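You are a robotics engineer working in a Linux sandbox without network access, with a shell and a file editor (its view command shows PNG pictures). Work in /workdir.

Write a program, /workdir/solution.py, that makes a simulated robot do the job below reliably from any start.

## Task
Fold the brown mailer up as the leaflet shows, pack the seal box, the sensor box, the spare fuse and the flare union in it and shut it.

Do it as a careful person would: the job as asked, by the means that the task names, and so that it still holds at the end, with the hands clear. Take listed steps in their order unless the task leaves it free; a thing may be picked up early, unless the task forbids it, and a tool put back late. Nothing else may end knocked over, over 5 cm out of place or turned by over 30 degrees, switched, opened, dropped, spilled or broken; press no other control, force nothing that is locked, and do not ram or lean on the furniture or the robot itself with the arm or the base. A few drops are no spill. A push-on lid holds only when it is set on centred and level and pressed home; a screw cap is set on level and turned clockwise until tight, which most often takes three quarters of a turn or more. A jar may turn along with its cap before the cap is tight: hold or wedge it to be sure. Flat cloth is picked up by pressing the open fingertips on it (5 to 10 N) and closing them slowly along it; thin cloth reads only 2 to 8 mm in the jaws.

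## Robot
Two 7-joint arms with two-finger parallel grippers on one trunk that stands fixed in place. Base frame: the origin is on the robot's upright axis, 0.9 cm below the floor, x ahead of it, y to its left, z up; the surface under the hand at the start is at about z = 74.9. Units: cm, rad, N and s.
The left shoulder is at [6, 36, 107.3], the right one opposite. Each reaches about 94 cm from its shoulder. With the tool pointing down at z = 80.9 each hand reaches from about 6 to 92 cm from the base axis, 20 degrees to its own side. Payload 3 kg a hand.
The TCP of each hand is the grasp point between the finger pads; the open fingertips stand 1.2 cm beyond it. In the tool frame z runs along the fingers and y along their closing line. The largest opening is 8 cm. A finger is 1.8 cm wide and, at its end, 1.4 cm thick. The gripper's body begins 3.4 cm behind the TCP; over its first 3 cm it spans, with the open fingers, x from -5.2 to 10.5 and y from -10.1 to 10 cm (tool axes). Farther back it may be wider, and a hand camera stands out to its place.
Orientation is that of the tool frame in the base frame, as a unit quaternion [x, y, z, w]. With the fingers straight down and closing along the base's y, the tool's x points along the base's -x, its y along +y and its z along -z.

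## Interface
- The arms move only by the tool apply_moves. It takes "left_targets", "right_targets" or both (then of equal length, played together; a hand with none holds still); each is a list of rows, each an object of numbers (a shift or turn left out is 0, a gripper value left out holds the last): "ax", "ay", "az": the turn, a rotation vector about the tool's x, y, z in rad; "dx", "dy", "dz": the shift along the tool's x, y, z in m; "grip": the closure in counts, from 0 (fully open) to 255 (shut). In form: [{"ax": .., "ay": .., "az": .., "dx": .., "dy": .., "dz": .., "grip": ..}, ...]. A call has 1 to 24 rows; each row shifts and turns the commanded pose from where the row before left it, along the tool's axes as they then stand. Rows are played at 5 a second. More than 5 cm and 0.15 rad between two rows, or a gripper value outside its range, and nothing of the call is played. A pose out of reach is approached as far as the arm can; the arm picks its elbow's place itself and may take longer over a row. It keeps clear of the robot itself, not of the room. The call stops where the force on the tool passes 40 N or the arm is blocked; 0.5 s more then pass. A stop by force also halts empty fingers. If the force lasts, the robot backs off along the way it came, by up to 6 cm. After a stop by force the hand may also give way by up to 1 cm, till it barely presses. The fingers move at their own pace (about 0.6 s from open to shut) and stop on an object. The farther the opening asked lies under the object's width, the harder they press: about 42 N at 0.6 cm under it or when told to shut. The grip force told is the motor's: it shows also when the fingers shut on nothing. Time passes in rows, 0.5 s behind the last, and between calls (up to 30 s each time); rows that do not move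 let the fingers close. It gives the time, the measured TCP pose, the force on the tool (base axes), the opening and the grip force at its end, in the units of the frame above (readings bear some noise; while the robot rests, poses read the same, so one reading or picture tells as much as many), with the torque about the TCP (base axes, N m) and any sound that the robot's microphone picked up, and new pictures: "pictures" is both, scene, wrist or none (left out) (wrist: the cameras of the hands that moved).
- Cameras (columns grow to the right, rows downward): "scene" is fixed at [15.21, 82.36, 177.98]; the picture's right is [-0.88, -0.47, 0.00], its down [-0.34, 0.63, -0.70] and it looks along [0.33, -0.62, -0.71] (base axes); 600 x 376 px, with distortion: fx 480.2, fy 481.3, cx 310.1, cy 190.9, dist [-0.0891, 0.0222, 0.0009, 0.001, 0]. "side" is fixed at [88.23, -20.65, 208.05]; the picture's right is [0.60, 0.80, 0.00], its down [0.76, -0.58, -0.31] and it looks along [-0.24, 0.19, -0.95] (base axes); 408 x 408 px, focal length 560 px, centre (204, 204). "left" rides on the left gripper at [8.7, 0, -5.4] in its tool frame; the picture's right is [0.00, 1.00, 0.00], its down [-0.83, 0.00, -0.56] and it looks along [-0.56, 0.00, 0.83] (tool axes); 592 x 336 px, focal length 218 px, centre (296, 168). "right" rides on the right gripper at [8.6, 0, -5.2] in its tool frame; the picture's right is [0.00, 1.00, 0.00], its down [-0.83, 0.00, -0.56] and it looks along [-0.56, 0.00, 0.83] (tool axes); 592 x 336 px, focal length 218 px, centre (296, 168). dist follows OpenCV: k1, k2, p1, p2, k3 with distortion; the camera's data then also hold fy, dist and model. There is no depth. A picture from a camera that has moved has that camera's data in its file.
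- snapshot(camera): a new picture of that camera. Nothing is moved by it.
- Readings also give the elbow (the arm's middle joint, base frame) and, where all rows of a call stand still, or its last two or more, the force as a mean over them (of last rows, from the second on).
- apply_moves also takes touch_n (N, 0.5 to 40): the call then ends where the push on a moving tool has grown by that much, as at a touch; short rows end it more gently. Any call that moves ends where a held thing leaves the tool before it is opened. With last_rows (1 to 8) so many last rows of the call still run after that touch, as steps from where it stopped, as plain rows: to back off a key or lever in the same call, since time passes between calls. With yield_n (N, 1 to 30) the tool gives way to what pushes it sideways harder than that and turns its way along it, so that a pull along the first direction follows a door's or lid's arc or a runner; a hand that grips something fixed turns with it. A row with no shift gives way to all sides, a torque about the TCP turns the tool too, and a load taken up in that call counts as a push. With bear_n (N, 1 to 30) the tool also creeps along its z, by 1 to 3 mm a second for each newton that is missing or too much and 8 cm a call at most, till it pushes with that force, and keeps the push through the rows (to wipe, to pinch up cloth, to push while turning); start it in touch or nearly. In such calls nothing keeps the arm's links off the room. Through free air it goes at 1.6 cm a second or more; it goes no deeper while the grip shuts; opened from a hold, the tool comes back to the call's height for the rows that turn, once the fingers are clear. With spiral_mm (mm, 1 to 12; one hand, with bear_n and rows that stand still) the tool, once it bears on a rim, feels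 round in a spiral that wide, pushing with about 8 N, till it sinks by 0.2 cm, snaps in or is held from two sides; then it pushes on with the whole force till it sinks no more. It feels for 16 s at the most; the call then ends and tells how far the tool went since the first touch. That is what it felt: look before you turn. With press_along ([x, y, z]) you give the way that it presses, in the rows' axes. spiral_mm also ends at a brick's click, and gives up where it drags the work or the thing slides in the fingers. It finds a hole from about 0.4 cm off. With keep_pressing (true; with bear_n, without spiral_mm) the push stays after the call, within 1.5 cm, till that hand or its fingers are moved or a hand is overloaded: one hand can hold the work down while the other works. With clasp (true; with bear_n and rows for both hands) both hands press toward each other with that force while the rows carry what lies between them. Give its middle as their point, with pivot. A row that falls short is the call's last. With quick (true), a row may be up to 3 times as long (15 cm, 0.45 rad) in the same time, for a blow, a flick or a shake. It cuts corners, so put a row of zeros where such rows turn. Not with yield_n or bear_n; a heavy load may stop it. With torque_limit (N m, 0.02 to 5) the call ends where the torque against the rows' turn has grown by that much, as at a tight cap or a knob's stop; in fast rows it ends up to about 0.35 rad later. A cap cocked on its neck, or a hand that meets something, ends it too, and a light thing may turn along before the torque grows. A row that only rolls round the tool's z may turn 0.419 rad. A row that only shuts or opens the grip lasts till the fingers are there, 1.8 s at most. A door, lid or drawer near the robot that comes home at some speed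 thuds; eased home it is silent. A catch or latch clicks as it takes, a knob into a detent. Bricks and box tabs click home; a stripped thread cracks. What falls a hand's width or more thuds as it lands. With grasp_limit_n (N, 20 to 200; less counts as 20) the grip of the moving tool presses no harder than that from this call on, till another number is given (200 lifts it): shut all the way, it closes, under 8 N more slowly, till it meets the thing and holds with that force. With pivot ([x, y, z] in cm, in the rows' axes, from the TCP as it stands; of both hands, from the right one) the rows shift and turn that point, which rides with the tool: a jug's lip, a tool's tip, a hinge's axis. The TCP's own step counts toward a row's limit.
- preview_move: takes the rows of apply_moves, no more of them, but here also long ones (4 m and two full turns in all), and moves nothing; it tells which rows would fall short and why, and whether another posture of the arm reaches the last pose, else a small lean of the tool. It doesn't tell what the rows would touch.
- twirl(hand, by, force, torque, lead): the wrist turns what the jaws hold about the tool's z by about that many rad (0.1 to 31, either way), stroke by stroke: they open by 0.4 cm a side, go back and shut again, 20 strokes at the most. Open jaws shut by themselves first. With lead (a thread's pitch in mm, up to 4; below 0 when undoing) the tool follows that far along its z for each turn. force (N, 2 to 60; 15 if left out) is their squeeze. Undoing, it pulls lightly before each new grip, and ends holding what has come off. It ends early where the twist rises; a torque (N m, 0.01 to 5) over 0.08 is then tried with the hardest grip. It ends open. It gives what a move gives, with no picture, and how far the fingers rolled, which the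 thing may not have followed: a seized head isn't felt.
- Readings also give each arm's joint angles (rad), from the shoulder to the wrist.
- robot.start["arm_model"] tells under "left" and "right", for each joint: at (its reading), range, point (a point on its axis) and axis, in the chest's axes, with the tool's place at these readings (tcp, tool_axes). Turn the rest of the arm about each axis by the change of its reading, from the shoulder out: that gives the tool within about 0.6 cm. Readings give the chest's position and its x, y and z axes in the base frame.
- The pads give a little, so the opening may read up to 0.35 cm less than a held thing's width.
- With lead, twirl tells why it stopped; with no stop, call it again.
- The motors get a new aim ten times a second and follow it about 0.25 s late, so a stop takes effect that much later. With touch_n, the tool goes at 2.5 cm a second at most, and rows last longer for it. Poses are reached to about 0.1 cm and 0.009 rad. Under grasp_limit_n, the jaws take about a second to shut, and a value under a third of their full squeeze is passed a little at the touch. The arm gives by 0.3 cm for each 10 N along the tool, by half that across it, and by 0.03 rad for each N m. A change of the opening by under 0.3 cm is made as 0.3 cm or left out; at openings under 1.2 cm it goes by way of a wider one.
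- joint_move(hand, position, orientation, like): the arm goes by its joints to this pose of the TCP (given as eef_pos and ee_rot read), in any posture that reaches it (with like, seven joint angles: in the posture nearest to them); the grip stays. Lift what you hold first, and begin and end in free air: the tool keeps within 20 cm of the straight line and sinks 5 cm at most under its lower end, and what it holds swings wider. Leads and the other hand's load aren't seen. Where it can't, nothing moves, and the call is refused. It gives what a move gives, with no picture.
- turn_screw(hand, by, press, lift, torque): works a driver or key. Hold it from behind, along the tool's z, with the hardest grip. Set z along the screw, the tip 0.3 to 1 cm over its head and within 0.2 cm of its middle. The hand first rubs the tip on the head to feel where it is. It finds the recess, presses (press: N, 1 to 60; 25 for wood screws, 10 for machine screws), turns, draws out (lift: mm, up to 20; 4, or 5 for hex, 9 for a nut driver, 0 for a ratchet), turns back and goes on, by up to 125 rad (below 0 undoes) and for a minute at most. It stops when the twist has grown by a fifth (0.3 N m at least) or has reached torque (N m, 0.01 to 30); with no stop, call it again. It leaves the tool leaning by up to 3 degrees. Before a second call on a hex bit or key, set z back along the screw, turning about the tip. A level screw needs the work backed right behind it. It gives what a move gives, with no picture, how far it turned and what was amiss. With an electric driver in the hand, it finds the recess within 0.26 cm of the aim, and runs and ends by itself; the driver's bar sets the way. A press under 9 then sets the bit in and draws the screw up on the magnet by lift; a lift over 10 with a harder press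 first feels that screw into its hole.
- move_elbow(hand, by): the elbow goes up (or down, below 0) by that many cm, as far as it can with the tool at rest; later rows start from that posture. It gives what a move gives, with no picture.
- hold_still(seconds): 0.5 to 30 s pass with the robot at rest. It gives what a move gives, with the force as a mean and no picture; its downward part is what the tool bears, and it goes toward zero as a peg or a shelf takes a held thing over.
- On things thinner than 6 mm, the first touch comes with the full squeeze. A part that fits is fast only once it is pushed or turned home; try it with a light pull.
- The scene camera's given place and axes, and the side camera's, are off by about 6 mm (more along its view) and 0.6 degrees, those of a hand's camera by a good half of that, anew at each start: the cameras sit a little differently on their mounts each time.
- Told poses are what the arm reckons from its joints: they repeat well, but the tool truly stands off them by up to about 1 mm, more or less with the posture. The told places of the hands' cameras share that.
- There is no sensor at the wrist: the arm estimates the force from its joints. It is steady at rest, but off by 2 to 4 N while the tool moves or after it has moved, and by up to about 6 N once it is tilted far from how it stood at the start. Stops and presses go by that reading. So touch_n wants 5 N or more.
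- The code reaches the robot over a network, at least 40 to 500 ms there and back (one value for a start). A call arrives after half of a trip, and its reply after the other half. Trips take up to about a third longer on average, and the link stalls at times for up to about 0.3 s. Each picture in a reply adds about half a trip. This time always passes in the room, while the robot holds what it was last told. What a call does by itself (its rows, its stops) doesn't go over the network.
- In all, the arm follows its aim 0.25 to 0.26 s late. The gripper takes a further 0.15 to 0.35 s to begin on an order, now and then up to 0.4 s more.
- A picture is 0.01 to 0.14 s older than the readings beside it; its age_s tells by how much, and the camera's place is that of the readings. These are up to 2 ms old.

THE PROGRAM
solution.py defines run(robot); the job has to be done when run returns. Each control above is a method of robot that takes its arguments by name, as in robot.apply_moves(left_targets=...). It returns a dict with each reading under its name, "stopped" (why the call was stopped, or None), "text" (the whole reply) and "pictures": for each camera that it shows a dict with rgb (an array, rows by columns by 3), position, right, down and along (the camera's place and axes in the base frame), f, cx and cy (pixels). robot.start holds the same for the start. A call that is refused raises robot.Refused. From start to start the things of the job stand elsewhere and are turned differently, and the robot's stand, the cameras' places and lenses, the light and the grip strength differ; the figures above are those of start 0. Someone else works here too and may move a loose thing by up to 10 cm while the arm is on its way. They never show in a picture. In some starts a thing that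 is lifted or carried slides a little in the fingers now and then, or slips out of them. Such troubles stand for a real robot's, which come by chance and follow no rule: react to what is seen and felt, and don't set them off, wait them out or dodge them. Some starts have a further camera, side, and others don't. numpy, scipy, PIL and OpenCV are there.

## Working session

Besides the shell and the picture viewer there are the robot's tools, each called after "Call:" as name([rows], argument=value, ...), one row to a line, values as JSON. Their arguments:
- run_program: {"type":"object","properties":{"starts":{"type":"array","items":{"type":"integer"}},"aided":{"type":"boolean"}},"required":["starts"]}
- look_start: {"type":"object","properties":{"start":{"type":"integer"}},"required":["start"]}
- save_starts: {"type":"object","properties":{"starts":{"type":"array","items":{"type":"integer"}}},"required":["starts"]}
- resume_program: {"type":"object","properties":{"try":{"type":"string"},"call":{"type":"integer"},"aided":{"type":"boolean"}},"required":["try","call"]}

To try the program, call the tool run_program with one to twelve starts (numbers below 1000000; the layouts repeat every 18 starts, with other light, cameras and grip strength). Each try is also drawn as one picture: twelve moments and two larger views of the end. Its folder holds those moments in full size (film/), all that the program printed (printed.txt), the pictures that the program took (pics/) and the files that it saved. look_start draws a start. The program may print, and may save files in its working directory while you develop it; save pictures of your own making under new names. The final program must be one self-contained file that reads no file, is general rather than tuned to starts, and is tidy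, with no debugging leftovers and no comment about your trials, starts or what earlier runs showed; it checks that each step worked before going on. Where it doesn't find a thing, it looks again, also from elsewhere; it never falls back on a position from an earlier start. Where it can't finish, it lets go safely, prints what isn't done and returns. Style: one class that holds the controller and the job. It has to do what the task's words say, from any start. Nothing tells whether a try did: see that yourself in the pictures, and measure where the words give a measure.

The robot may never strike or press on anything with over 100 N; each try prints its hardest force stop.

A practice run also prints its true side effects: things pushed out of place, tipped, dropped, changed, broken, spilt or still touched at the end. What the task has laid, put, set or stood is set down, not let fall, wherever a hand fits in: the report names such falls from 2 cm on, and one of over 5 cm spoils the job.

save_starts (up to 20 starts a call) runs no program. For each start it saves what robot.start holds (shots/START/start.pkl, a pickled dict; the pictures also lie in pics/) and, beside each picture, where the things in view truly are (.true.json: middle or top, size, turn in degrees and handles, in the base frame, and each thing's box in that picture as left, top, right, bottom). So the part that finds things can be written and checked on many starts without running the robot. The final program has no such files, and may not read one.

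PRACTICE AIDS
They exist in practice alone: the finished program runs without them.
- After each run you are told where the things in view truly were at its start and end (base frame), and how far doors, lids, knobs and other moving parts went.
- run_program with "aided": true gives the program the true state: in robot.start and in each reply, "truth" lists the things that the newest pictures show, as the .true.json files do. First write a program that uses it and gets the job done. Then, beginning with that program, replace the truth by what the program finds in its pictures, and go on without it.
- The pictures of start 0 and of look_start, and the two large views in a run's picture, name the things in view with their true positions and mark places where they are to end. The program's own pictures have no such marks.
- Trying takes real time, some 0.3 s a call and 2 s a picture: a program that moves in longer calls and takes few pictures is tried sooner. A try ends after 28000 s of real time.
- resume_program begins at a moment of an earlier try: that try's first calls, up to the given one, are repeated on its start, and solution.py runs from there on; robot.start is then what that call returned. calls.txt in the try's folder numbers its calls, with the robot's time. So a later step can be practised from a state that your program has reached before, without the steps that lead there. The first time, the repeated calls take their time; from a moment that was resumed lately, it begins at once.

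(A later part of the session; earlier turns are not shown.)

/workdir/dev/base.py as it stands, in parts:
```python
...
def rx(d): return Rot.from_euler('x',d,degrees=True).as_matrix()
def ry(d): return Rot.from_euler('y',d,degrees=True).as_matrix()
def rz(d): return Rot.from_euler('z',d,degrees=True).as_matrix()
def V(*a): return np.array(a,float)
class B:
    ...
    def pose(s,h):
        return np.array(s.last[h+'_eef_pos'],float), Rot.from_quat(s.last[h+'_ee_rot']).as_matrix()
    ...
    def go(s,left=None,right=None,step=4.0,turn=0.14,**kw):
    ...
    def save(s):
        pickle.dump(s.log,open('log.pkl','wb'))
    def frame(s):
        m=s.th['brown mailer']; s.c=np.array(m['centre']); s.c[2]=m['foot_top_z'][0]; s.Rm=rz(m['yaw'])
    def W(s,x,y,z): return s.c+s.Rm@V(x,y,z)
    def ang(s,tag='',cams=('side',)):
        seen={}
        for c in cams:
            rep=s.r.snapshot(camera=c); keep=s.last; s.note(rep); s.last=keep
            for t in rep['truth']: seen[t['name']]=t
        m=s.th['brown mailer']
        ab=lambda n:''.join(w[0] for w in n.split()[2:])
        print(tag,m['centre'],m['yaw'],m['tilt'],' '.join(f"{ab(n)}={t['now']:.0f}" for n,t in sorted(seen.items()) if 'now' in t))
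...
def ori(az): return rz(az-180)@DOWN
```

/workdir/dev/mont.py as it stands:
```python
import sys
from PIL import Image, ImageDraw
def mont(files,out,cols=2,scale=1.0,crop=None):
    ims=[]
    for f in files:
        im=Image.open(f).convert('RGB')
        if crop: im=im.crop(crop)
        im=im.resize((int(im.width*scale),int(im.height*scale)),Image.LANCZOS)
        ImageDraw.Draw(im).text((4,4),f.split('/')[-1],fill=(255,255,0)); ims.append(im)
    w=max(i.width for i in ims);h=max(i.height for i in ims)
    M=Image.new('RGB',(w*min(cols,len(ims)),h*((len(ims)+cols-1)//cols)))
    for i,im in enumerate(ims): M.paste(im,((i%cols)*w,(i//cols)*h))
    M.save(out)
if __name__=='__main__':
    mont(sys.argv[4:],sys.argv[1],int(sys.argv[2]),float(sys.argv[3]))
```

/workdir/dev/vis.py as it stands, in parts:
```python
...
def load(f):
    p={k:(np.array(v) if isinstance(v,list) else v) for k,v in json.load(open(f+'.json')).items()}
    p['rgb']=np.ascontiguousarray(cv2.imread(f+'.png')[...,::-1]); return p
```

Call:
run_program(starts=[3], aided=true)

```text
start 3: the program ran to its end; ended at 42 s after 39 calls; force stops 0; side effects: kit mailer is still touched; kit mailer left side is still touched; picture: runs/014_start3/film.png
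truly, at the start (base frame, cm): brown mailer middle [54.8, 4.7, 74.9], turned -79.0 degrees; seal box middle [71.0, 32.1, 75.7], turned 94.0 degrees; brown mailer inside top [55.2, 4.8, 75.1], turned -79.0 degrees; sensor box middle [61.3, 31.8, 75.7], turned 139.0 degrees; spare fuse middle [48.9, -26.6, 76.0], turned 58.0 degrees; flare union middle [68.4, -32.4, 75.7], turned 119.0 degrees; brown mailer left wall top middle [51.8, 20.5, 74.9], turned to 0.0 degrees (shut 90.0, open 0.0); brown mailer right inner wall middle [58.3, -14.2, 74.9], turned to 0.0 degrees (shut 90.0, open 0.0); brown mailer left inner wall middle [51.2, 23.7, 74.9], turned to 0.0 degrees (shut 90.0, open 0.0); brown mailer left outer wall middle [52.4, 17.3, 74.9], turned to -0.0 degrees (shut 90.0, open 0.0); brown mailer right wall top middle [57.7, -11.1, 74.9], turned to 0.0 degrees (shut 90.0, open 0.0); brown mailer left front ear middle [44.2, 15.0, 74.9], turned to -0.0 degrees (shut 90.0, open 0.0); brown mailer right outer wall middle [57.1, -7.8, 74.9], turned to -0.0 degrees (shut 90.0, open 0.0); brown mailer right front ear middle [48.7, -8.6, 74.9], turned to -0.0 degrees (shut 90.0, open 0.0); brown mailer left back ear middle [60.9, 18.1, 74.9], turned to 0.0 degrees (shut 90.0, open 0.0); brown mailer right back ear middle [65.3, -5.5, 74.9], turned to 0.0 degrees (shut 90.0, open 0.0)
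truly, at the end (base frame, cm): brown mailer middle [49.1, -0.5, 75.2], turned -98.0 degrees; seal box middle [71.0, 32.1, 75.7], turned 94.0 degrees; brown mailer inside top [49.5, -0.5, 75.3], turned -98.0 degrees; sensor box middle [61.3, 31.8, 75.7], turned 139.0 degrees; spare fuse middle [48.9, -26.6, 76.0], turned 58.0 degrees; flare union middle [68.4, -32.4, 75.7], turned 119.0 degrees; brown mailer left outer wall middle [50.8, 12.2, 75.1], turned to 0.0 degrees (shut 90.0, open 0.0); brown mailer left back ear middle [59.1, 10.2, 75.0], turned to 1.2 degrees (shut 90.0, open 0.0); brown mailer left wall top middle [51.3, 15.5, 75.1], turned to 0.1 degrees (shut 90.0, open 0.0); brown mailer right front ear middle [39.3, -11.2, 74.2], turned to 1.4 degrees (shut 90.0, open 0.0); brown mailer front wall middle [40.9, 0.7, 74.0], turned to -29.1 degrees (shut 90.0, open 0.0); brown mailer left inner wall middle [51.7, 18.7, 75.1], turned to 0.0 degrees (shut 90.0, open 0.0); brown mailer back wall middle [57.6, -1.7, 74.9], turned to 2.1 degrees (shut 90.0, open 0.0); brown mailer right outer wall middle [47.3, -13.2, 75.2], turned to -0.0 degrees (shut 90.0, open 0.0); brown mailer left front ear middle [42.6, 12.5, 74.1], turned to 1.4 degrees (shut 90.0, open 0.0); brown mailer left lid wing middle [67.5, 7.9, 75.0], turned to 1.1 degrees (shut 90.0, open 0.0)
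truly, parts that move: brown mailer left wall top turns from 90 (shut) to 0 (open) degrees: 0 at the start, -0.1 to 0.1 on the way, 0.1 at the end; brown mailer right inner wall turns from 90 (shut) to 0 (open) degrees: 0 at the start, 0 to 0.1 on the way, 0 at the end; brown mailer left inner wall turns from 90 (shut) to 0 (open) degrees: 0 at the start, 0 to 0.1 on the way, 0 at the end; brown mailer left outer wall turns from 90 (shut) to 0 (open) degrees: -0 at the start, -0.1 to 1.2 on the way, 0 at the end; brown mailer right wall top turns from 90 (shut) to 0 (open) degrees: 0 at the start, -0.1 to 0 on the way, -0 at the end; brown mailer left front ear turns from 90 (shut) to 0 (open) degrees: -0 at the start, -0 to 1.4 on the way, 1.4 at the end; brown mailer right outer wall turns from 90 (shut) to 0 (open) degrees: -0 at the start, -0 to -0 on the way, -0 at the end; brown mailer right front ear turns from 90 (shut) to 0 (open) degrees: -0 at the start, -0 to 2.3 on the way, 1.4 at the end
pressed t 4.5 | l d[-0.03 -0.06  0.21] r0.3 F[-2.   0.4  7.5] g0.4 | r d[0.01 0.04 0.19] r0.3 F[-0.4  1.   2.7] g0.39
dragged t 6.0 | l d[ 0.01 -0.01  0.21] r0.4 F[-2.8  2.6  9.2] g0.38 | r d[0.06 0.09 0.19] r0.3 F[1.7 3.  4.1] g0.42
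dragged t 8.1 | l d[0.02 0.04 0.22] r0.2 F[-4.5  4.8 10.4] g0.39 | r d[0.05 0.01 0.21] r0.1 F[1.2 1.4 4.9] g0.4
after [55.1, 1.1, 74.9] -103.0 0 lbe=0 lfe=0 liw=0 low=-0 lwt=-0 rbe=0 rfe=0 riw=0 row=0 rwt=-0
pressed t 13.3 | l d[0.02 0.06 0.37] r0.3 F[-5.9  2.8 10.6] g0.4 | r d[-0.07  0.05  0.34] r0.2 F[-2.2 -0.1  6.2] g0.4
dragged t 15.1 | l d[ 0.17 -0.07  0.36] r0.3 F[3.  0.6 9.9] g0.39 | r d[-0.02  0.01  0.34] r0.0 F[-5.   1.   8.4] g0.39
dragged t 16.6 | l d[ 0.23 -0.05  0.37] r0.5 F[ 2.7 -0.2  9.5] g0.39 | r d[-0.03 -0.03  0.34] r0.1 F[-4.5 -1.   9.6] g0.39
after [55.1, 3.4, 74.9] -84.0 0 lbe=0 lfe=0 liw=0 low=0 lwt=-0 rbe=0 rfe=0 riw=0 row=0 rwt=-0
pressed t 21.8 | l d[0.05 0.05 0.5 ] r0.2 F[-3.6  0.6 14. ] g0.4 | r d[0.01 0.06 0.5 ] r0.1 F[-4.2 -1.1 10.9] g0.4
dragged t 23.3 | l d[0.24 0.11 0.49] r0.4 F[ 0.8  4.6 13.1] g0.39 | r d[0.25 0.11 0.49] r0.5 F[4.  1.8 7.3] g0.38
dragged t 24.8 | l d[0.22 0.14 0.51] r0.5 F[ 2.  8. 12.] g0.33 | r d[0.31 0.17 0.5 ] r0.5 F[3.6 1.4 7.9] g0.39
after [49.9, -0.4, 74.9] -95.0 0 lbe=0 lfe=0 liw=0 low=0 lwt=-0 rbe=0 rfe=0 riw=0 row=0 rwt=-0
hold t 30.6 | l d[ 0.1  -0.03  0.59] r0.2 F[-5.   4.4 16.4] g8.0 | r d[-0.03  0.06  0.02] r0.3 F[-0.4  0.8 -0.6] g0.4
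1.0 t 33.3 | l d[ 0.12 -0.04  0.61] r0.4 F[-4.5  4.2 16.3] g8.0 | r d[-0.02  0.08  0.31] r0.2 F[-2.5 -1.3  8. ] g0.4
1.0 [50.0, -0.5, 75.0] -95.0 1 bw=1 fw=-6 lbe=0 lfe=0 liw=0 llw=0 low=0 lwt=0 rfe=0 row=0
0 t 35.1 | l d[ 0.07 -0.09  0.68] r0.7 F[-5.3  3.8 17.4] g8.0 | r d[-0.01  0.07  0.8 ] r0.5 F[-4.8 -3.  19.4] g0.4
0 [49.9, -0.5, 75.3] -96.0 2 bw=2 fw=-22 lbe=1 lfe=0 liw=0 llw=1 low=1 lwt=0 rfe=2 row=0
-1 t 36.9 | l d[-0.07 -0.18  0.74] r0.9 F[-8.8  2.6 20.5] g8.0 | r d[0.2  0.12 1.13] r0.7 F[-1.7 -4.4 26.3] g0.42
-1 [49.6, -0.5, 75.6] -96.0 5 bw=4 fw=-42 lbe=1 lfe=1 liw=0 low=1 lwt=0 rfe=2 row=0 rwt=-0
-2 t 38.9 | l d[-0.14 -0.31  0.74] r0.3 F[-8.7 -1.6 18.9] g7.96 | r d[-0.27  0.25  0.49] r0.4 F[-8.7  3.6 12.7] g0.38
-2 [48.9, -0.5, 75.6] -98.0 7 bw=6 fw=-68 lbe=1 lfe=1 liw=0 low=-0 lwt=0 rfe=2 row=0 rwt=-0
rel [49.1, -0.5, 75.2] -98.0 2 bw=2 fw=-29 lbe=1 lfe=1 liw=0 llw=1 low=0 lwt=0 rfe=1 row=-0
```

```bash
cd /workdir
cat > dev/sk.py <<'E'
def run(robot):
    b=B(robot)
    b.ang('begin'); b.frame(); b.c[2]=TZ
    try: job(b)
    except SystemError: pass
    finally: b.save()
TZ=74.77
def cs(a): return np.cos(np.radians(a)),np.sin(np.radians(a))
def fr(b,tag='',cams=('side',)):
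    b.ang(tag,cams); b.frame(); b.c[2]=TZ
def T(b,p,R,off=(0,0,1.2),gap=None):
    R=b.Rm@R
    return (b.W(*p)-R@V(*off),R,gap)
def up(b,h,dz,gap=None): return (b.cmd[h][0]+V(0,0,dz),None,gap)
def F(b,tag):
    print(tag,'t',b.last['time'],*[f"| {h[0]} d{b.Rm.T@(b.pose(h)[0]-b.cmd[h][0])} F{b.Rm.T@np.array(b.last[h+'_wrist_force'])} g{b.last[h+'_finger_gap']}" for h in ('left','right')],[ (k,v) for k,v in b.last.items() if 'sound' in k or 'heard' in k])
def drag(b,c1,yaw1,z=1.1,step=1.5,px=19):
    c0=b.c.copy(); y0=b.th['brown mailer']['yaw']
    def P(t,sx,z):
        R=rz(y0+(yaw1-y0)*t); c=c0+(V(*c1,c0[2])-c0)*t
        return (c+R@V(px*sx,0,z),R@ori(-90),0.5)
    b.go(left=P(0,-1,6),right=P(0,1,6))
    b.go(left=P(0,-1,1.8),right=P(0,1,1.8),step=2)
    b.go(left=P(0,-1,z),right=P(0,1,z),step=.2)
    ts=np.linspace(0,1.15,9)[1:]
    b.go(left=[P(t,-1,z) for t in ts],right=[P(t,1,z) for t in ts],step=step)
    b.go(left=P(ts[-1],-1,6),right=P(ts[-1],1,6))
    fr(b,'dragged')
def press(b,h,x,y,R,gap,low=0,depth=0.6):
    b.go(**{h:T(b,(x,y,0.8+low),R,gap=gap)},step=2.5)
    b.go(**{h:T(b,(x,y,0.3+low-depth),R,gap=gap)},step=.3)
FAR=(-.9,0,1.2); NEAR=(.9,0,1.2)
def walls(b):
    RP=rx(30)@ori(-90)
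    def arc(hy,a,r): c,s=cs(a); return T(b,(6,hy-r*c,.15+r*s),RP,FAR,0.5)
    def under(): 
        b.go(right=[T(b,(6,-12.4,3),RP,FAR,.5),T(b,(6,-12.4,-2),RP,FAR)],step=2.5)
        b.go(right=T(b,(6,-10.5,-2),RP,FAR),step=1)
    b.go(left=T(b,(-7,14.7,5),ori(180),gap=8),right=T(b,(6,-12.4,5),RP,FAR,.5))
    press(b,'left',-7,14.7,ori(180),8); under(); F(b,'under')
    b.go(right=[arc(5.67,a,16.2-a/100) for a in range(-4,70,4)],step=1.5); F(b,'x1'); b.ang('x1',('side','scene'))
    b.go(right=[arc(5.67,a,16.2-a/100) for a in range(64,23,-4)]+[arc(5.67,22,20),arc(5.67,50,21)],step=2); b.ang('rel',('side','scene'))
    b.go(left=up(b,'left',3),step=1); b.go(left=T(b,(-12,12,18),ori(180)))
    RD=rx(0)@ori(-90)
    b.go(right=[T(b,(6,-9,15),RD),T(b,(6,-6,12),RD)])
    b.go(right=[T(b,(6,5.67-14.5*cs(a)[0],.5+14.5*cs(a)[1]),RD) for a in range(40,-1,-5)],step=1.5); fr(b,'rocked',('side','scene'))
    b.go(right=T(b,(6,-12.4,5),RP,FAR,.5)); fr(b,'free')
    RH=rx(-10)@ori(-90)
    b.go(left=T(b,(-10,3.3,14),RH,gap=8)); press(b,'left',-10,3.3,RH,8,low=.15); under()
    b.go(right=[arc(-5.67,a,np.interp(a,[0,60],[4.9,4.3])) for a in range(-15,150,9)],step=1); F(b,'fw'); b.ang('fw',('side','left'))
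    b.r.hold_still(seconds=12)
    b.go(right=[arc(-5.67,a,4.5) for a in range(135,59,-15)]+[arc(-5.67,70,12)]); b.go(left=up(b,'left',3),step=1); fr(b,'fw rel',('side','left'))
    RH=ry(-18)@ori(180)
    b.go(left=[T(b,(-12,2,9),rx(-10)@ori(-90)),T(b,(-18.5,0,9),RH,gap=6.5)]); press(b,'left',-18.5,0,RH,6.5,low=.28)
    b.ang('hold',('side','scene'))
def back(b):
    RP=rx(-20)@ori(-90)
    def arc(a,r): c,s=cs(a); return T(b,(1,5.67+r*c,.15+r*s),RP,NEAR,8)
    a0=b.th['brown mailer back wall']['now']; print('a0',a0)
    b.go(right=[T(b,(6,0,20),ori(-90),gap=8),arc(a0+8,27),arc(a0-5,24)]); 
    b.go(right=[arc(a0-4,20.6)],step=1)
    b.go(right=[arc(a,20.3) for a in np.linspace(a0,90,12)],step=2); F(b,'90'); b.ang('90',('side','scene'))
    b.go(right=[arc(a,20.1) for a in np.linspace(95,151,12)],step=2); F(b,'151'); b.ang('151',('side','scene','left'))
    b.r.hold_still(seconds=12)
    b.go(right=[arc(a,20.3) for a in np.linspace(145,75,8)]+[arc(75,26)]); fr(b,'rel',('side','scene','left'))
E
cat > dev/e4.py <<'E'
def job(b):
    drag(b,(49.6,-1),-97.4)
    walls(b); back(b)
E
cat dev/base.py dev/sk.py dev/e4.py > solution.py
```

```text
(no output)
```

Call:
run_program(starts=[3], aided=true)

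```text
start 3: the program ran to its end; ended at 111 s after 58 calls; force stops 0; side effects: kit mailer left inner is still touched; picture: runs/015_start3/film.png
truly, at the start (base frame, cm): brown mailer middle [54.8, 4.7, 74.9], turned -79.0 degrees; seal box middle [71.0, 32.1, 75.7], turned 94.0 degrees; brown mailer inside top [55.2, 4.8, 75.1], turned -79.0 degrees; sensor box middle [61.3, 31.8, 75.7], turned 139.0 degrees; spare fuse middle [48.9, -26.6, 76.0], turned 58.0 degrees; flare union middle [68.4, -32.4, 75.7], turned 119.0 degrees; brown mailer left wall top middle [51.8, 20.5, 74.9], turned to 0.0 degrees (shut 90.0, open 0.0); brown mailer right inner wall middle [58.3, -14.2, 74.9], turned to 0.0 degrees (shut 90.0, open 0.0); brown mailer left inner wall middle [51.2, 23.7, 74.9], turned to 0.0 degrees (shut 90.0, open 0.0); brown mailer left outer wall middle [52.4, 17.3, 74.9], turned to -0.0 degrees (shut 90.0, open 0.0); brown mailer right wall top middle [57.7, -11.1, 74.9], turned to 0.0 degrees (shut 90.0, open 0.0); brown mailer left front ear middle [44.2, 15.0, 74.9], turned to -0.0 degrees (shut 90.0, open 0.0); brown mailer right outer wall middle [57.1, -7.8, 74.9], turned to -0.0 degrees (shut 90.0, open 0.0); brown mailer right front ear middle [48.7, -8.6, 74.9], turned to -0.0 degrees (shut 90.0, open 0.0); brown mailer left back ear middle [60.9, 18.1, 74.9], turned to 0.0 degrees (shut 90.0, open 0.0); brown mailer right back ear middle [65.3, -5.5, 74.9], turned to 0.0 degrees (shut 90.0, open 0.0)
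truly, at the end (base frame, cm): brown mailer middle [52.3, -1.9, 74.9], turned -85.0 degrees; seal box middle [71.0, 32.1, 75.7], turned 94.0 degrees; brown mailer inside top [52.7, -1.9, 75.1], turned -85.0 degrees; sensor box middle [61.3, 31.8, 75.7], turned 139.0 degrees; spare fuse middle [49.4, -27.6, 76.0], turned 44.0 degrees; flare union middle [68.4, -32.4, 75.7], turned 119.0 degrees; brown mailer left inner wall middle [50.8, 17.3, 74.9], turned to 0.1 degrees (shut 90.0, open 0.0); brown mailer left wall top middle [51.0, 14.1, 74.9], turned to -0.1 degrees (shut 90.0, open 0.0); brown mailer left outer wall middle [51.3, 10.8, 74.9], turned to -0.0 degrees (shut 90.0, open 0.0); brown mailer left front ear middle [43.6, 9.4, 76.8], turned to 0.0 degrees (shut 90.0, open 0.0); brown mailer left back ear middle [59.6, 10.7, 76.0], turned to 0.0 degrees (shut 90.0, open 0.0); brown mailer left lid wing middle [67.6, 10.2, 79.4], turned to 0.2 degrees (shut 90.0, open 0.0); brown mailer front wall middle [44.5, -2.6, 76.9], turned to 42.0 degrees (shut 90.0, open 0.0); brown mailer back wall middle [60.7, -1.3, 76.1], turned to 22.9 degrees (shut 90.0, open 0.0); brown mailer lid middle [68.4, -0.6, 79.3], turned to -0.2 degrees (shut 90.0, open 0.0); brown mailer tuck flap middle [75.9, 0.0, 82.4], turned to 0.0 degrees (shut 90.0, open 0.0)
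truly, parts that move: brown mailer left wall top turns from 90 (shut) to 0 (open) degrees: 0 at the start, -0.1 to 0.1 on the way, -0.1 at the end; brown mailer right inner wall turns from 90 (shut) to 0 (open) degrees: 0 at the start, 0 to 0 on the way, 0 at the end; brown mailer left inner wall turns from 90 (shut) to 0 (open) degrees: 0 at the start, 0 to 0.1 on the way, 0.1 at the end; brown mailer left outer wall turns from 90 (shut) to 0 (open) degrees: -0 at the start, -0 to 0.6 on the way, -0 at the end; brown mailer right wall top turns from 90 (shut) to 0 (open) degrees: 0 at the start, 0 to 0 on the way, -0 at the end; brown mailer left front ear turns from 90 (shut) to 0 (open) degrees: -0 at the start, -0 to -0 on the way, 0 at the end; brown mailer right outer wall turns from 90 (shut) to 0 (open) degrees: -0 at the start, -0.2 to 0.2 on the way, 0.2 at the end; brown mailer right front ear turns from 90 (shut) to 0 (open) degrees: -0 at the start, -0 to -0 on the way, 0 at the end
begin [54.8, 4.7, 74.9] -79.0 0 lbe=0 lfe=-0 liw=0 low=-0 lwt=0 rbe=0 rfe=-0 riw=0 row=-0 rwt=0
dragged [49.9, -1.1, 74.9] -98.0 0 lbe=0 lfe=0 liw=0 low=-0 lwt=-0 rbe=0 rfe=0 riw=0 row=0 rwt=-0
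under t 18.7 | l d[-0.02  0.09  0.64] F[-3.22 -3.68 16.6 ] g7.98 | r d[-0.03 -0.05 -0.04] F[-0.63 -2.01  0.  ] g0.4 []
x1 t 23.2 | l d[-0.01  0.13  0.68] F[-2.88 -3.23 16.8 ] g7.96 | r d[-0.02 -0.07  0.  ] F[ 0.06 -3.32 -1.4 ] g0.4 []
x1 [53.3, -1.6, 80.5] -98.0 66 bw=62 fw=5 lbe=0 llw=0 low=0 l=4 rfe=0 row=-0 rwt=-0 tf=0
rel [50.6, -1.3, 77.6] -98.0 27 bw=27 fw=1 lbe=0 llw=0 low=0 lwt=-0 l=0 rfe=0 rlw=0 tf=0
rocked [49.9, -1.2, 74.9] -98.0 0 bw=25 fw=1 lbe=0 lfe=0 llw=0 rbe=0 rfe=0 riw=0 row=0 rwt=-0
free [49.9, -1.2, 74.9] -98.0 0 fw=1 lbe=0 lfe=0 llw=0 l=0 rfe=0 riw=0 row=0 rwt=-0 tf=0
fw t 53.8 | l d[-0.12  0.64  0.7 ] F[-2.83  7.18 14.9 ] g8.0 | r d[ 0.1  -0.4   0.01] F[ 5.82 -9.08 -0.7 ] g0.32 []
fw [52.6, -2.0, 75.2] -85.0 2 bw=24 fw=73 lbe=0 lfe=0 liw=0 llw=0 low=0 lwt=0 rfe=0 row=0
fw rel [52.3, -1.9, 74.9] -85.0 0 bw=23 fw=42 lbe=0 lfe=0 liw=0 llw=0 low=0 lwt=0 l=-0 rfe=0
hold [52.3, -1.9, 74.9] -85.0 0 bw=23 fw=42 lbe=0 lfe=0 liw=0 llw=0 low=-0 lwt=-0 rfe=0 row=0
a0 22.9
90 t 88.5 | l d[0.03 0.07 0.6 ] F[-2.71 -4.58 19.2 ] g6.5 | r d[  2.27 -15.49   5.59] F[-0.26  0.52 -1.1 ] g8.0 []
90 [52.3, -1.9, 74.9] -85.0 0 bw=23 fw=42 lbe=0 lfe=0 liw=0 llw=0 low=-0 lwt=-0 l=-0 rfe=0
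151 t 92.3 | l d[0.03 0.07 0.6 ] F[-2.2  -4.53 19.3 ] g6.5 | r d[  2.27 -13.61   2.94] F[-0.02 -0.2   0.1 ] g8.0 []
151 [52.3, -1.9, 74.9] -85.0 0 bw=23 fw=42 lbe=0 lfe=0 liw=0 llw=0 low=-0 lwt=-0 l=-0 rfe=0
rel [52.3, -1.9, 74.9] -85.0 0 bw=23 fw=42 lbe=0 lfe=0 liw=0 llw=0 low=-0 lwt=-0 l=-0 tf=0
```

View /workdir/runs/015_start3/film.png

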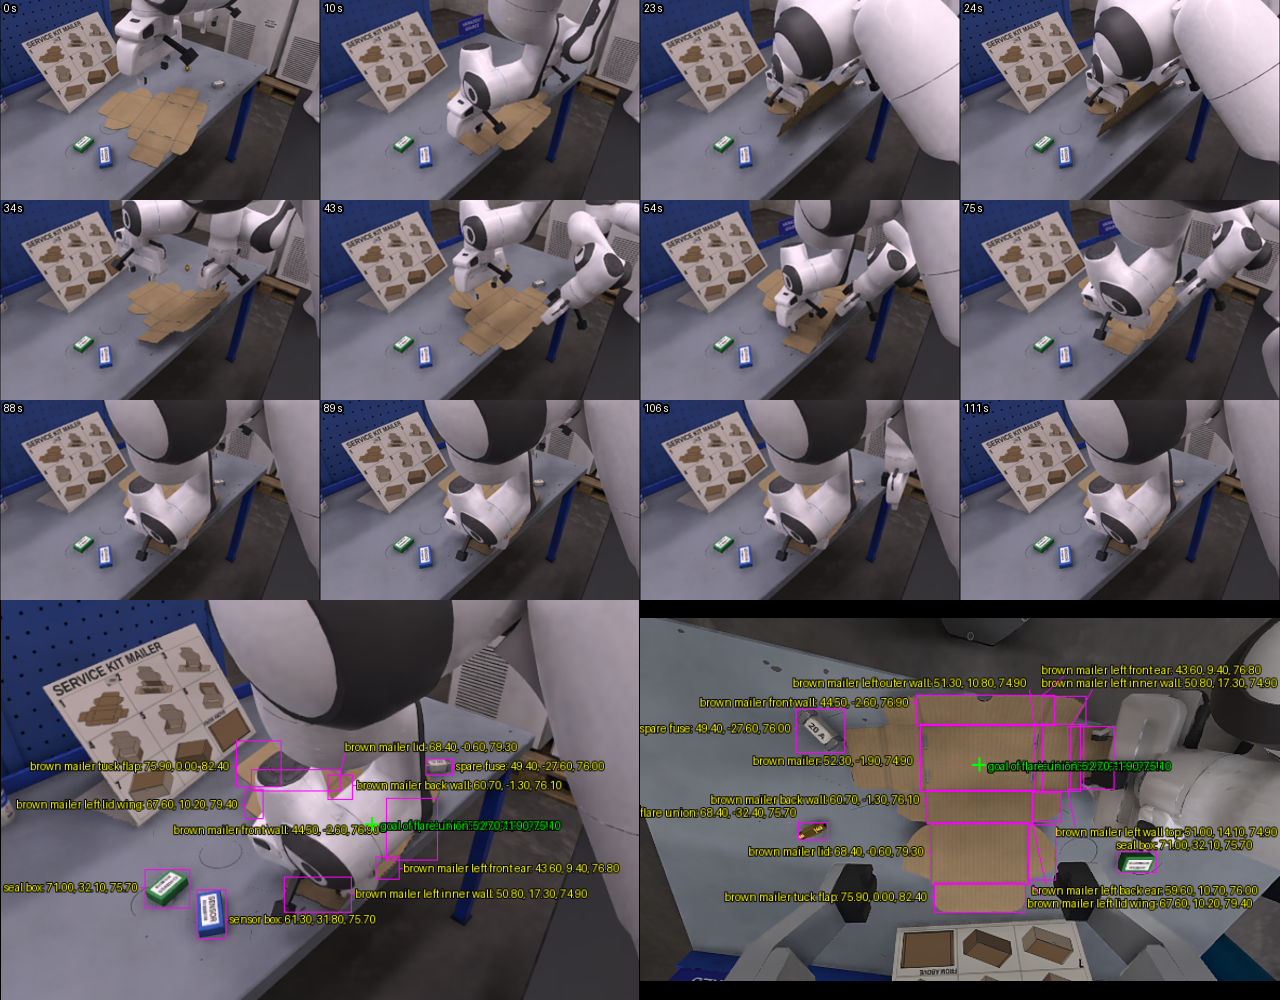

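```bash
cd /workdir && cut -c1-170 runs/015_start3/calls.txt | sed -n 25,60p; ls runs/015_start3/pics | grep png | tr '\n' ' '; python3 -c "
import pickle
L=pickle.load(open('runs/015_start3/log.pkl','rb'))
for r in L:
    t=r['text']
    if 'short' in t or 'reach' in t: print(r['time'],t[:300].split('time')[0], r['right_joint angles'], r['right_eef_pos'])
"
```

```text
25 40.0 s apply_moves
26 40.2 s snapshot
27 43.4 s apply_moves
28 45.3 s apply_moves
29 46.9 s apply_moves
30 48.2 s apply_moves
31 49.3 s apply_moves
32 53.8 s apply_moves
33 54.0 s snapshot
34 54.4 s snapshot
35 67.2 s hold_still
36 69.5 s apply_moves
37 70.8 s apply_moves
38 71.1 s snapshot
39 71.4 s snapshot
40 75.0 s apply_moves
41 76.6 s apply_moves
42 78.1 s apply_moves
43 78.3 s snapshot
44 78.7 s snapshot
45 81.6 s apply_moves
46 83.2 s apply_moves
47 88.5 s apply_moves
48 88.7 s snapshot
49 89.0 s snapshot
50 92.3 s apply_moves
51 92.5 s snapshot
52 92.8 s snapshot
53 93.2 s snapshot
54 106.0 s hold_still
55 109.5 s apply_moves
56 109.7 s snapshot
57 110.0 s snapshot
58 110.3 s snapshot
000_left.png 000_right.png 000_scene.png 000_side.png 001_side.png 009_side.png 018_side.png 019_scene.png 021_side.png 022_scene.png 028_side.png 029_scene.png 031_side.png 040_side.png 041_left.png 047_side.png 048_left.png 053_side.png 054_scene.png 059_side.png 060_scene.png 062_side.png 063_scene.png 064_left.png 068_side.png 069_scene.png 070_left.png 81.6  [2.857, -1.436, -1.578, 1.225, -1.297, 1.731, 0.871] [68.62, -3.82, 92.65]
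```

```bash
cd /workdir && python3 -c "
import pickle,numpy as np
np.set_printoptions(precision=2,suppress=True,linewidth=200)
L=pickle.load(open('runs/015_start3/log.pkl','rb'))
last=None
for r in L:
    if 'time' in r:
        q=np.array(r['right_joint angles'])
        if last is None or abs(q-last).max()>.25: print(r['time'],q,r['right_eef_pos'],r['right_elbow'],np.array(r['left_joint angles']),r['left_elbow']); last=q
print([r['text'] for r in L if r.get('time')==81.6][0][-900:])
"; python3 dev/mont.py v/m.png 2 1.3 runs/015_start3/pics/{040_side,041_left}.png
```

```text
0.0 [ 0.23 -0.08  0.09  2.27  0.01  0.96  0.31] [54.11, -20.24, 103.39] [11.3, -34.02, 139.51] [ 0.22 -0.22  0.11  2.4   0.03  0.97  0.31] [6.78, 34.91, 139.91]
2.2 [ 0.29  0.5   0.1   2.14 -0.1   0.51  0.28] [58.43, -13.88, 80.83] [27.2, -28.69, 131.1] [ 0.2   0.31  0.07  2.49 -0.06  0.34  0.5 ] [23.01, 32.09, 134.9]
8.9 [ 0.36  0.38  0.01  2.6  -0.02  0.15  0.57] [45.65, -20.5, 76.29] [24.2, -29.1, 133.5] [ 0.26  0.49  0.11  2.35 -0.18  0.3   0.35] [27.31, 29.5, 131.19]
13.6 [ 2.06  0.61 -1.09  2.72 -0.45 -0.09  1.7 ] [35.36, -5.1, 80.35] [2.41, -13.9, 131.0] [ 0.13  0.8   0.42  1.67 -0.43  0.77 -0.96] [33.21, 29.09, 124.01]
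23.2 [ 1.92  0.37 -1.25  2.58 -0.41  0.11  1.28] [47.49, -6.8, 89.9] [8.71, -20.3, 135.82] [ 0.15  0.89  0.39  1.62 -0.45  0.72 -0.95] [34.61, 28.4, 121.19]
28.4 [ 2.53  0.37 -1.7   2.72 -0.37  0.19  1.36] [39.88, -5.72, 91.58] [2.09, -23.32, 137.12] [ 0.15  0.89  0.38  1.63 -0.46  0.71 -0.94] [34.51, 28.38, 121.3]
34.2 [ 2.67 -0.3  -2.05  2.46 -0.49  0.59  1.17] [43.05, -6.2, 87.96] [20.9, -35.32, 136.4] [-0.04  0.46  0.52  1.86 -0.28  0.9  -1.09] [26.61, 32.69, 132.52]
36.9 [ 2.72 -0.81 -2.17  2.38 -1.28  0.67  1.72] [40.29, -5.83, 76.44] [32.59, -40.41, 125.8] [-0.04  0.46  0.52  1.86 -0.28  0.9  -1.09] [26.51, 32.71, 132.49]
40.0 [ 2.43 -1.63 -1.78  2.67 -2.24  1.79  2.07] [35.41, -5.16, 80.4] [35.1, -50.41, 103.72] [-0.04  0.46  0.52  1.86 -0.29  0.9  -1.09] [26.61, 32.62, 132.4]
53.8 [ 2.38 -1.51 -1.84  2.48 -2.25  1.51  1.93] [45.24, -6.71, 77.86] [34.39, -52.09, 106.91] [ 0.22  0.65  0.27  2.01 -0.17  0.65  0.47] [30.39, 28.21, 127.59]
70.8 [ 2.4  -1.5  -1.59  2.65 -2.02  1.73  2.03] [37.93, -5.58, 86.77] [34.81, -51.3, 109.49] [ 0.22  0.59  0.28  2.03 -0.15  0.71  0.46] [29.2, 28.5, 129.0]
81.6 [ 2.86 -1.44 -1.58  1.23 -1.3   1.73  0.87] [68.62, -3.82, 92.65] [38.4, -36.91, 111.5] [-0.3   0.57  0.58  2.47 -0.05  0.09 -1.24] [29.2, 38.5, 130.11]
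88.5 [ 2.4  -1.38 -1.31  2.13 -1.08  1.73  1.38] [44.05, -5.9, 101.63] [34.0, -50.7, 115.4] [-0.3   0.57  0.58  2.47 -0.05  0.09 -1.24] [29.31, 38.51, 130.12]
92.3 [ 2.26 -1.4  -1.54  2.63 -1.27  1.42  1.64] [28.41, -7.27, 88.42] [32.19, -54.59, 112.99] [-0.3   0.57  0.58  2.47 -0.05  0.09 -1.24] [29.31, 38.51, 130.12]
109.5 [ 2.48 -1.24 -1.3   1.87 -0.99  1.78  1.24] [49.99, -5.46, 107.48] [33.98, -47.5, 119.59] [-0.3   0.57  0.58  2.47 -0.05  0.09 -1.24] [29.31, 38.51, 130.12]
ee_rot: [0.666, 0.73, -0.103, 0.114]
left_wrist_force: [-4.7, 0.7, 19.4]
left_ft_torque: [0.05, 0.3, 0.21]
left_finger_gap: 6.5
left_grip_force: 0.1
left_joint angles: [-0.302, 0.574, 0.578, 2.471, -0.052, 0.087, -1.244]
left_elbow: [29.2, 38.5, 130.11]
right_eef_pos: [68.62, -3.82, 92.65]
right_ee_rot: [-0.042, 0.995, -0.003, -0.094]
right_wrist_force: [-0.4, 0.5, -0.9]
right_ft_torque: [-0.02, 0.1, -0.01]
right_finger_gap: 8.0
right_grip_force: 0.0
right_joint angles: [2.857, -1.436, -1.578, 1.225, -1.297, 1.731, 0.871]
right_elbow: [38.4, -36.91, 111.5]
right hand out of reach, approached as far as the arm can: row 10 (row 10: joint 1 at its end (1 is at the shoulder); short by 2.7 cm and 0.035 rad)
right joints allow a turn about the tool's z of: [1.222, -4.538]
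chest position: [-0.04, -0.01, 107.29]
chest axes: [[1.0, 0.0002, 0.0003], [-0.0002, 1.0, 0.0001], [-0.0003, -0.0001, 1.0]]
```

View /workdir/v/m.png

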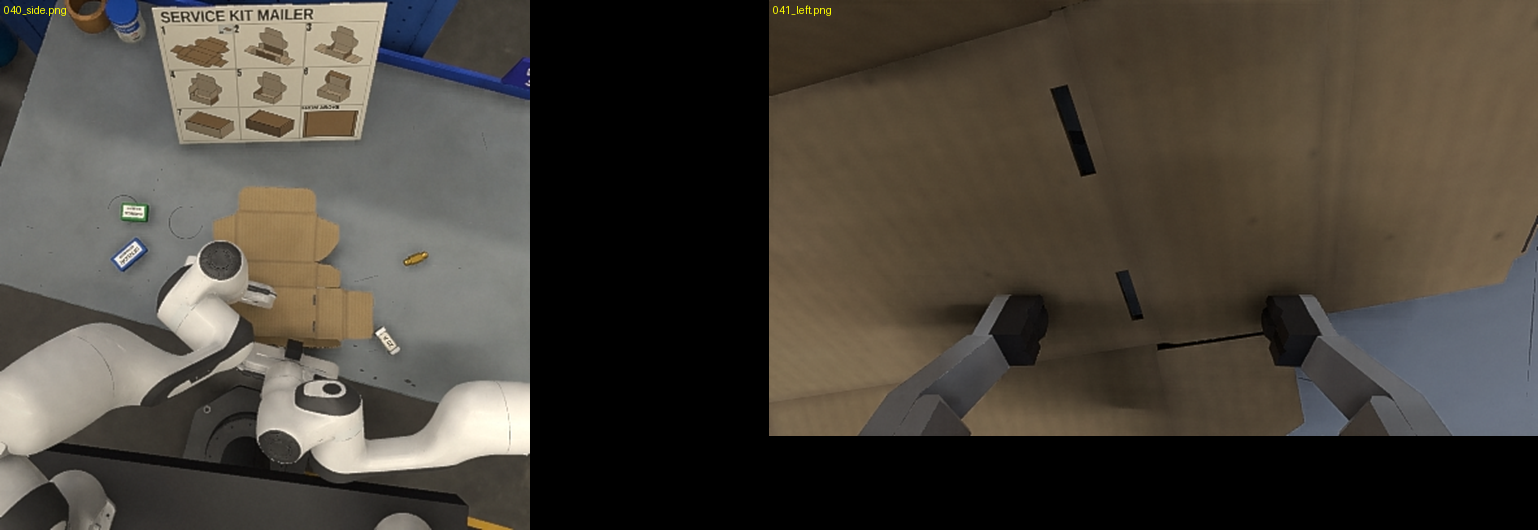

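```bash
cd /workdir
cat > dev/geo.py <<'E'
import numpy as np
from scipy.spatial.transform import Rotation as Rot
from scipy.spatial import cKDTree
from base import *
def rect(x0,x1,y0,y1): return [(x0,y0),(x1,y0),(x1,y1),(x0,y1)]
def panels():
    P={'base':(None,None,None,rect(-9.85,9.85,-5.67,5.67)),
       'fw':('base',(0,-5.67),(-1,0),rect(-9.48,9.48,-11.5,-5.67)),
       'bw':('base',(0,5.67),(1,0),rect(-9.48,9.48,5.67,11.57)),
       'l':('bw',(0,11.57),(1,0),rect(-8.7,8.7,11.57,22.52)),
       'tf':('l',(0,22.52),(1,0),rect(-8.4,8.4,22.52,27.7))}
    for n,s in (('r',1),('l',-1)):
        m=lambda pts,t=1:[(s*x,t*y) for x,y in pts]
        ear=[(9.5,11.35),(12.9,11.1),(14.9,9.9),(14.9,6.3),(14.5,6.0),(9.5,6.0)]
        P[n+'fe']=('fw',(s*9.48,0),(0,-s),m(ear,-1)); P[n+'be']=('bw',(s*9.48,0),(0,-s),m(ear))
        P[n+'lw']=('l',(s*8.7,0),(0,-s),m([(8.7,11.85),(10.5,12.5),(12.3,14.3),(13.6,16.5),(13.6,19.9),(8.7,21.8)]))
        P[n+'ow']=('base',(s*9.85,0),(0,-s),m(rect(9.85,15.74,-5.8,5.8)))
        P[n+'wt']=(n+'ow',(s*15.74,0),(0,-s),m(rect(15.74,16.41,-5.5,5.5)))
        P[n+'iw']=(n+'wt',(s*16.41,0),(0,-s),m([(16.41,-5.45),(22.1,-5.15),(22.1,5.15),(16.41,5.45)]))
    return P
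PAN=panels()
def fold(q):
    T={}
    for n,(par,o,ax,pts) in PAN.items():
        if par is None: T[n]=(np.eye(3),V(0,0,.15)); continue
        R,t=T[par]; o=V(*o,0); H=Rot.from_rotvec(V(*ax,0)*np.radians(q.get(n,0))).as_matrix()
        T[n]=(R@H,t+R@(o-H@o))
    return T
def boxpts(x0,x1,y0,y1,z0,z1,d=.4):
    g=np.stack(np.meshgrid(*[np.linspace(a,b,int(abs(b-a)/d)+2) for a,b in ((x0,x1),(y0,y1),(z0,z1))],indexing='ij'),-1)
    m=np.ones(g.shape[:3],bool); m[1:-1,1:-1,1:-1]=0; return g[m]
def hand(gap):
    H={}
    for n,s in (('f+',1),('f-',-1)):
        p=boxpts(-.9,.9,0,1,-3.4,1.2,.25); p[:,1]=s*(gap/2+p[:,1]*np.interp(p[:,2],[-2.6,-.75],[2.6,1.4])); H[n]=p
    p=boxpts(-2,2,-10.2,10.2,-11,-3.4); p[:,0]*=np.interp(p[:,2],[-9,-3.4],[1.55,1]); H['body']=p
    H['sbox']=boxpts(-5.2,-3,-1.8,1.8,-8.5,-4.8); H['cam']=np.vstack([boxpts(7.5,10.5,-1.6,1.6,-8.5,-5),boxpts(3,9,-.8,.8,-10,-8)])
    a,z=np.meshgrid(np.linspace(0,6.28,50),np.arange(-26,-11,.5)); H['wrist']=np.c_[4.6*np.cos(a).ravel(),4.6*np.sin(a).ravel(),z.ravel()]
    H['knob']=boxpts(4,9,-2,2,-15,-11)@rz(225).T
    return H
def pdist(X,R,t,pts):
    L=(X-t)@R; A=np.array(pts); Bq=np.roll(A,-1,0); E=Bq-A; D=L[:,None,:2]-A
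    u=np.clip((D*E).sum(-1)/(E*E).sum(-1),0,1); d=np.linalg.norm(D-u[...,None]*E,axis=-1).min(1)
    c=E[:,0]*D[...,1]-E[:,1]*D[...,0]; d[(c>=0).all(1)|(c<=0).all(1)]=0
    return np.hypot(d,np.maximum(abs(L[:,2])-.15,0))
def world(w): return {n:w[0]+p@w[1].T for n,p in hand(w[2]).items()}
def check(tag,w,q,other=None,lim=1.0):
    T=fold(q); H=world(w); out=[]
    for hn,X in H.items():
        for n,(R,t) in T.items():
            d=pdist(X,R,t,PAN[n][3]).min()
            if d<lim: out.append(f'{hn}/{n} {d:.1f}')
        if X[:,2].min()<lim: out.append(f'{hn}/table {X[:,2].min():.1f}')
        if other is not None:
            for on,Y in world(other).items():
                d=cKDTree(Y).query(X)[0].min()
                if d<lim+1: out.append(f'{hn}/O.{on} {d:.1f}')
    print(tag,w[0],'; '.join(out))
def M(p,R,off=(0,0,1.2),gap=0.5): return (V(*p)-R@V(*off),R,gap)
def cs(a): return np.cos(np.radians(a)),np.sin(np.radians(a))
E
cat > /tmp/c1.py <<'E'
import sys; sys.path.insert(0,'/workdir/dev')
from geo import *
q=dict(fw=88,bw=88)
hold=M((-6.5,-5.67,4.9),ry(-15)@ori(180),(0,0,0),.3)
check('hold',hold,q)
print('front ear: closed fingers az 0 vertical')
for a in (0,30,60,90,120,150):
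    c,s=cs(a); r=4.0; n=1.5
    p=(9.48+r*c+n*s,-5.67+r*s-n*c,2.6)
    check(a,M(p,rx(10)@ori(-90),(0,-4.7,1.2),8),{**q,'rfe':a},hold)
print('back ear')
for a in (0,20,40,60,90):
    c,s=cs(a); r=4.2
    R=rz(-a)@ry(22)@ori(0)
    check(a,M((9.48+r*c+.15*s,5.67-r*s+.15*c,3.1),R,(0,4,1.2),8),{**q,'rbe':a},hold)
print('second stroke inner finger')
for a in (25,45,60,90,120,150):
    c,s=cs(a); r=4.0; n=1.2
    check(a,M((9.48+r*c+n*s,5.67-r*s+n*c,3.0),rx(25)@ori(-90),(0,-4.7,1.2),8),{**q,'rbe':a},hold)
print(ori(-90),ori(0))
E
python3 /tmp/c1.py
```

```text
hold [-6.5  -5.67  4.9 ] f+/fw 0.1; f-/fw 0.0
front ear: closed fingers az 0 vertical
0 [ 8.78 -7.38  3.78] f+/fw 0.4; f-/rfe 0.4; body/O.sbox 1.3
30 [ 8.99 -5.18  3.78] f+/fw 0.0; f-/rfe 0.2; body/O.sbox 1.5
60 [ 8.08 -3.16  3.78] f-/rfe 0.3; body/fw 0.8; body/rfe 1.0; body/O.sbox 0.6
90 [ 6.28 -1.88  3.78] f-/rfe 0.6; body/O.body 1.5; body/O.sbox 0.1
120 [ 4.08 -1.66  3.78] f-/rfe 0.1; body/O.f+ 0.1; body/O.f- 1.0; body/O.body 0.0; body/O.sbox 0.1; body/O.wrist 1.9
150 [ 2.07 -2.58  3.78] f+/O.f+ 1.4; f+/O.body 1.7; f-/rfe 0.0; body/fw 1.0; body/O.f+ 0.0; body/O.f- 0.1; body/O.body 0.0; body/O.sbox 0.1; body/O.wrist 1.2; wrist/O.sbox 1.3
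back ear
0 [14.13  9.82  4.21] f+/rbe 0.0; body/rlw 0.5
20 [15.27  7.98  4.21] f+/rbe 0.0; body/rlw 0.8; sbox/rlw 0.4
40 [15.71  5.86  4.21] f+/rbe 0.0; sbox/rlw 0.0
60 [15.4   3.72  4.21] f+/rbe 0.0; sbox/rlw 0.0
90 [13.63  1.02  4.21] f+/rbe 0.0
second stroke inner finger
25 [8.91 4.56 4.09] f+/bw 0.0; f+/l 1.0; f-/rbe 0.0; body/l 0.9; body/rlw 0.9; sbox/l 0.0; sbox/rlw 0.0; cam/fw 0.0; cam/rfe 0.0
45 [8.46 3.18 4.09] f-/rbe 0.0; body/O.sbox 1.1; sbox/l 0.0; sbox/rlw 0.0; cam/fw 0.0; cam/rfe 0.0
60 [7.82 2.3  4.09] f-/rbe 0.0; body/O.sbox 0.4; sbox/l 0.9; sbox/rlw 0.9; cam/fw 0.6; cam/rfe 0.6
90 [5.98 1.16 4.09] f-/rbe 0.3; body/O.body 1.2; body/O.sbox 0.1
120 [3.82 1.1  4.09] f-/rbe 0.1; body/O.f+ 0.1; body/O.f- 1.7; body/O.body 0.1; body/O.sbox 0.1; body/O.wrist 1.8
150 [1.92 2.12 4.09] f+/O.body 1.4; f-/rbe 0.1; body/O.f+ 0.3; body/O.body 0.0; body/O.sbox 0.1; body/O.wrist 1.5; cam/fw 0.8; wrist/O.sbox 1.0; wrist/O.knob 1.8
[[ 0. -1.  0.]
 [-1. -0.  0.]
 [ 0.  0. -1.]] [[ 1.  0.  0.]
 [ 0. -1.  0.]
 [ 0.  0. -1.]]
```

```bash
cd /workdir && cat > /tmp/c1.py <<'E'
import sys; sys.path.insert(0,'/workdir/dev')
from geo import *
q=dict(fw=88,bw=88)
hold=M((-6.5,-5.67,4.9),ry(-15)@ori(180),(0,0,0),.3)
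print('front ear')
for a in (0,30,60,90,120,150):
    c,s=cs(a); r=4.0; n=1.2
    p=(9.48+r*c+n*s,-5.67+r*s-n*c,2.6)
    check(a,M(p,rx(10)@ori(-90),(0,4.7,1.2),8),{**q,'rfe':a},hold)
print('back ear')
for a in (0,20,40,60,90):
    c,s=cs(a); r=4.2
    R=rz(-a)@ry(22)@ori(0)
    check(a,M((9.48+r*c+.15*s,5.67-r*s+.15*c,3.1),R,(0,-4,1.2),8),{**q,'rbe':a},hold)
print('second stroke inner finger')
for a in (25,45,60,90,120,150):
    c,s=cs(a); r=4.0; n=1.2
    check(a,M((9.48+r*c+n*s,5.67-r*s+n*c,3.0),rx(25)@ori(-90),(0,4.7,1.2),8),{**q,'rbe':a},hold)
print('second stroke yawed')
for a in (25,45,60,90,120,150):
    c,s=cs(a); r=4.0; n=1.2
    check(a,M((9.48+r*c+n*s,5.67-r*s+n*c,2.6),rz(-35)@rx(10)@ori(-90),(0,4.7,1.2),8),{**q,'rbe':a},hold)
E
python3 /tmp/c1.py
```

```text
front ear
0 [18.18 -7.08  3.78] f+/rfe 0.1
30 [18.24 -4.92  3.78] f+/rfe 0.0
60 [17.22 -3.01  3.78] f+/rfe 0.0; body/fw 0.8; body/rfe 1.0
90 [15.38 -1.88  3.78] f+/rfe 0.0
120 [13.22 -1.81  3.78] f+/rfe 0.0
150 [11.32 -2.84  3.78] f+/rfe 0.0; body/fw 0.9; body/rfe 1.0
back ear
0 [14.13  1.82  4.21] f-/rbe 0.0; body/rlw 0.5
20 [12.53  0.46  4.21] f+/rfe 0.0; f-/rbe 0.0; body/rlw 0.8
40 [10.57 -0.27  4.21] f+/fw 0.0; f+/rfe 1.0; f-/rbe 0.0; body/fw 0.7; body/rfe 0.8
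60 [ 8.47 -0.28  4.21] f+/fw 0.7; f-/rbe 0.0; body/fw 0.6
90 [5.63 1.02 4.21] f-/rbe 0.0; body/O.f+ 1.7; body/O.body 0.9; body/O.sbox 0.1
second stroke inner finger
25 [18.31  4.56  4.09] f+/rbe 0.0; body/l 0.9; body/rlw 0.9
45 [17.86  3.18  4.09] f+/rbe 0.0
60 [17.22  2.3   4.09] f+/rbe 0.0
90 [15.38  1.16  4.09] f+/rbe 0.2
120 [13.22  1.1   4.09] f+/rbe 0.1
150 [11.32  2.12  4.09] f+/rbe 0.1; cam/fw 0.8; cam/rfe 0.8
second stroke yawed
25 [17.34  2.2   3.78] f+/rbe 0.0; f+/rlw 0.7; body/bw 0.7; body/l 0.0; body/rlw 0.0; cam/fw 0.9
45 [16.89  0.82  3.78] f+/rbe 0.0; body/bw 1.0; body/l 0.0; body/rlw 0.0
60 [16.25 -0.06  3.78] f+/rbe 0.0; body/l 0.0; body/rlw 0.0
90 [14.41 -1.2   3.78] f+/rbe 0.0; body/l 0.0
120 [12.25 -1.26  3.78] f+/rbe 0.0; body/l 0.1
150 [10.35 -0.24  3.78] f+/rbe 0.1; body/l 0.0
```

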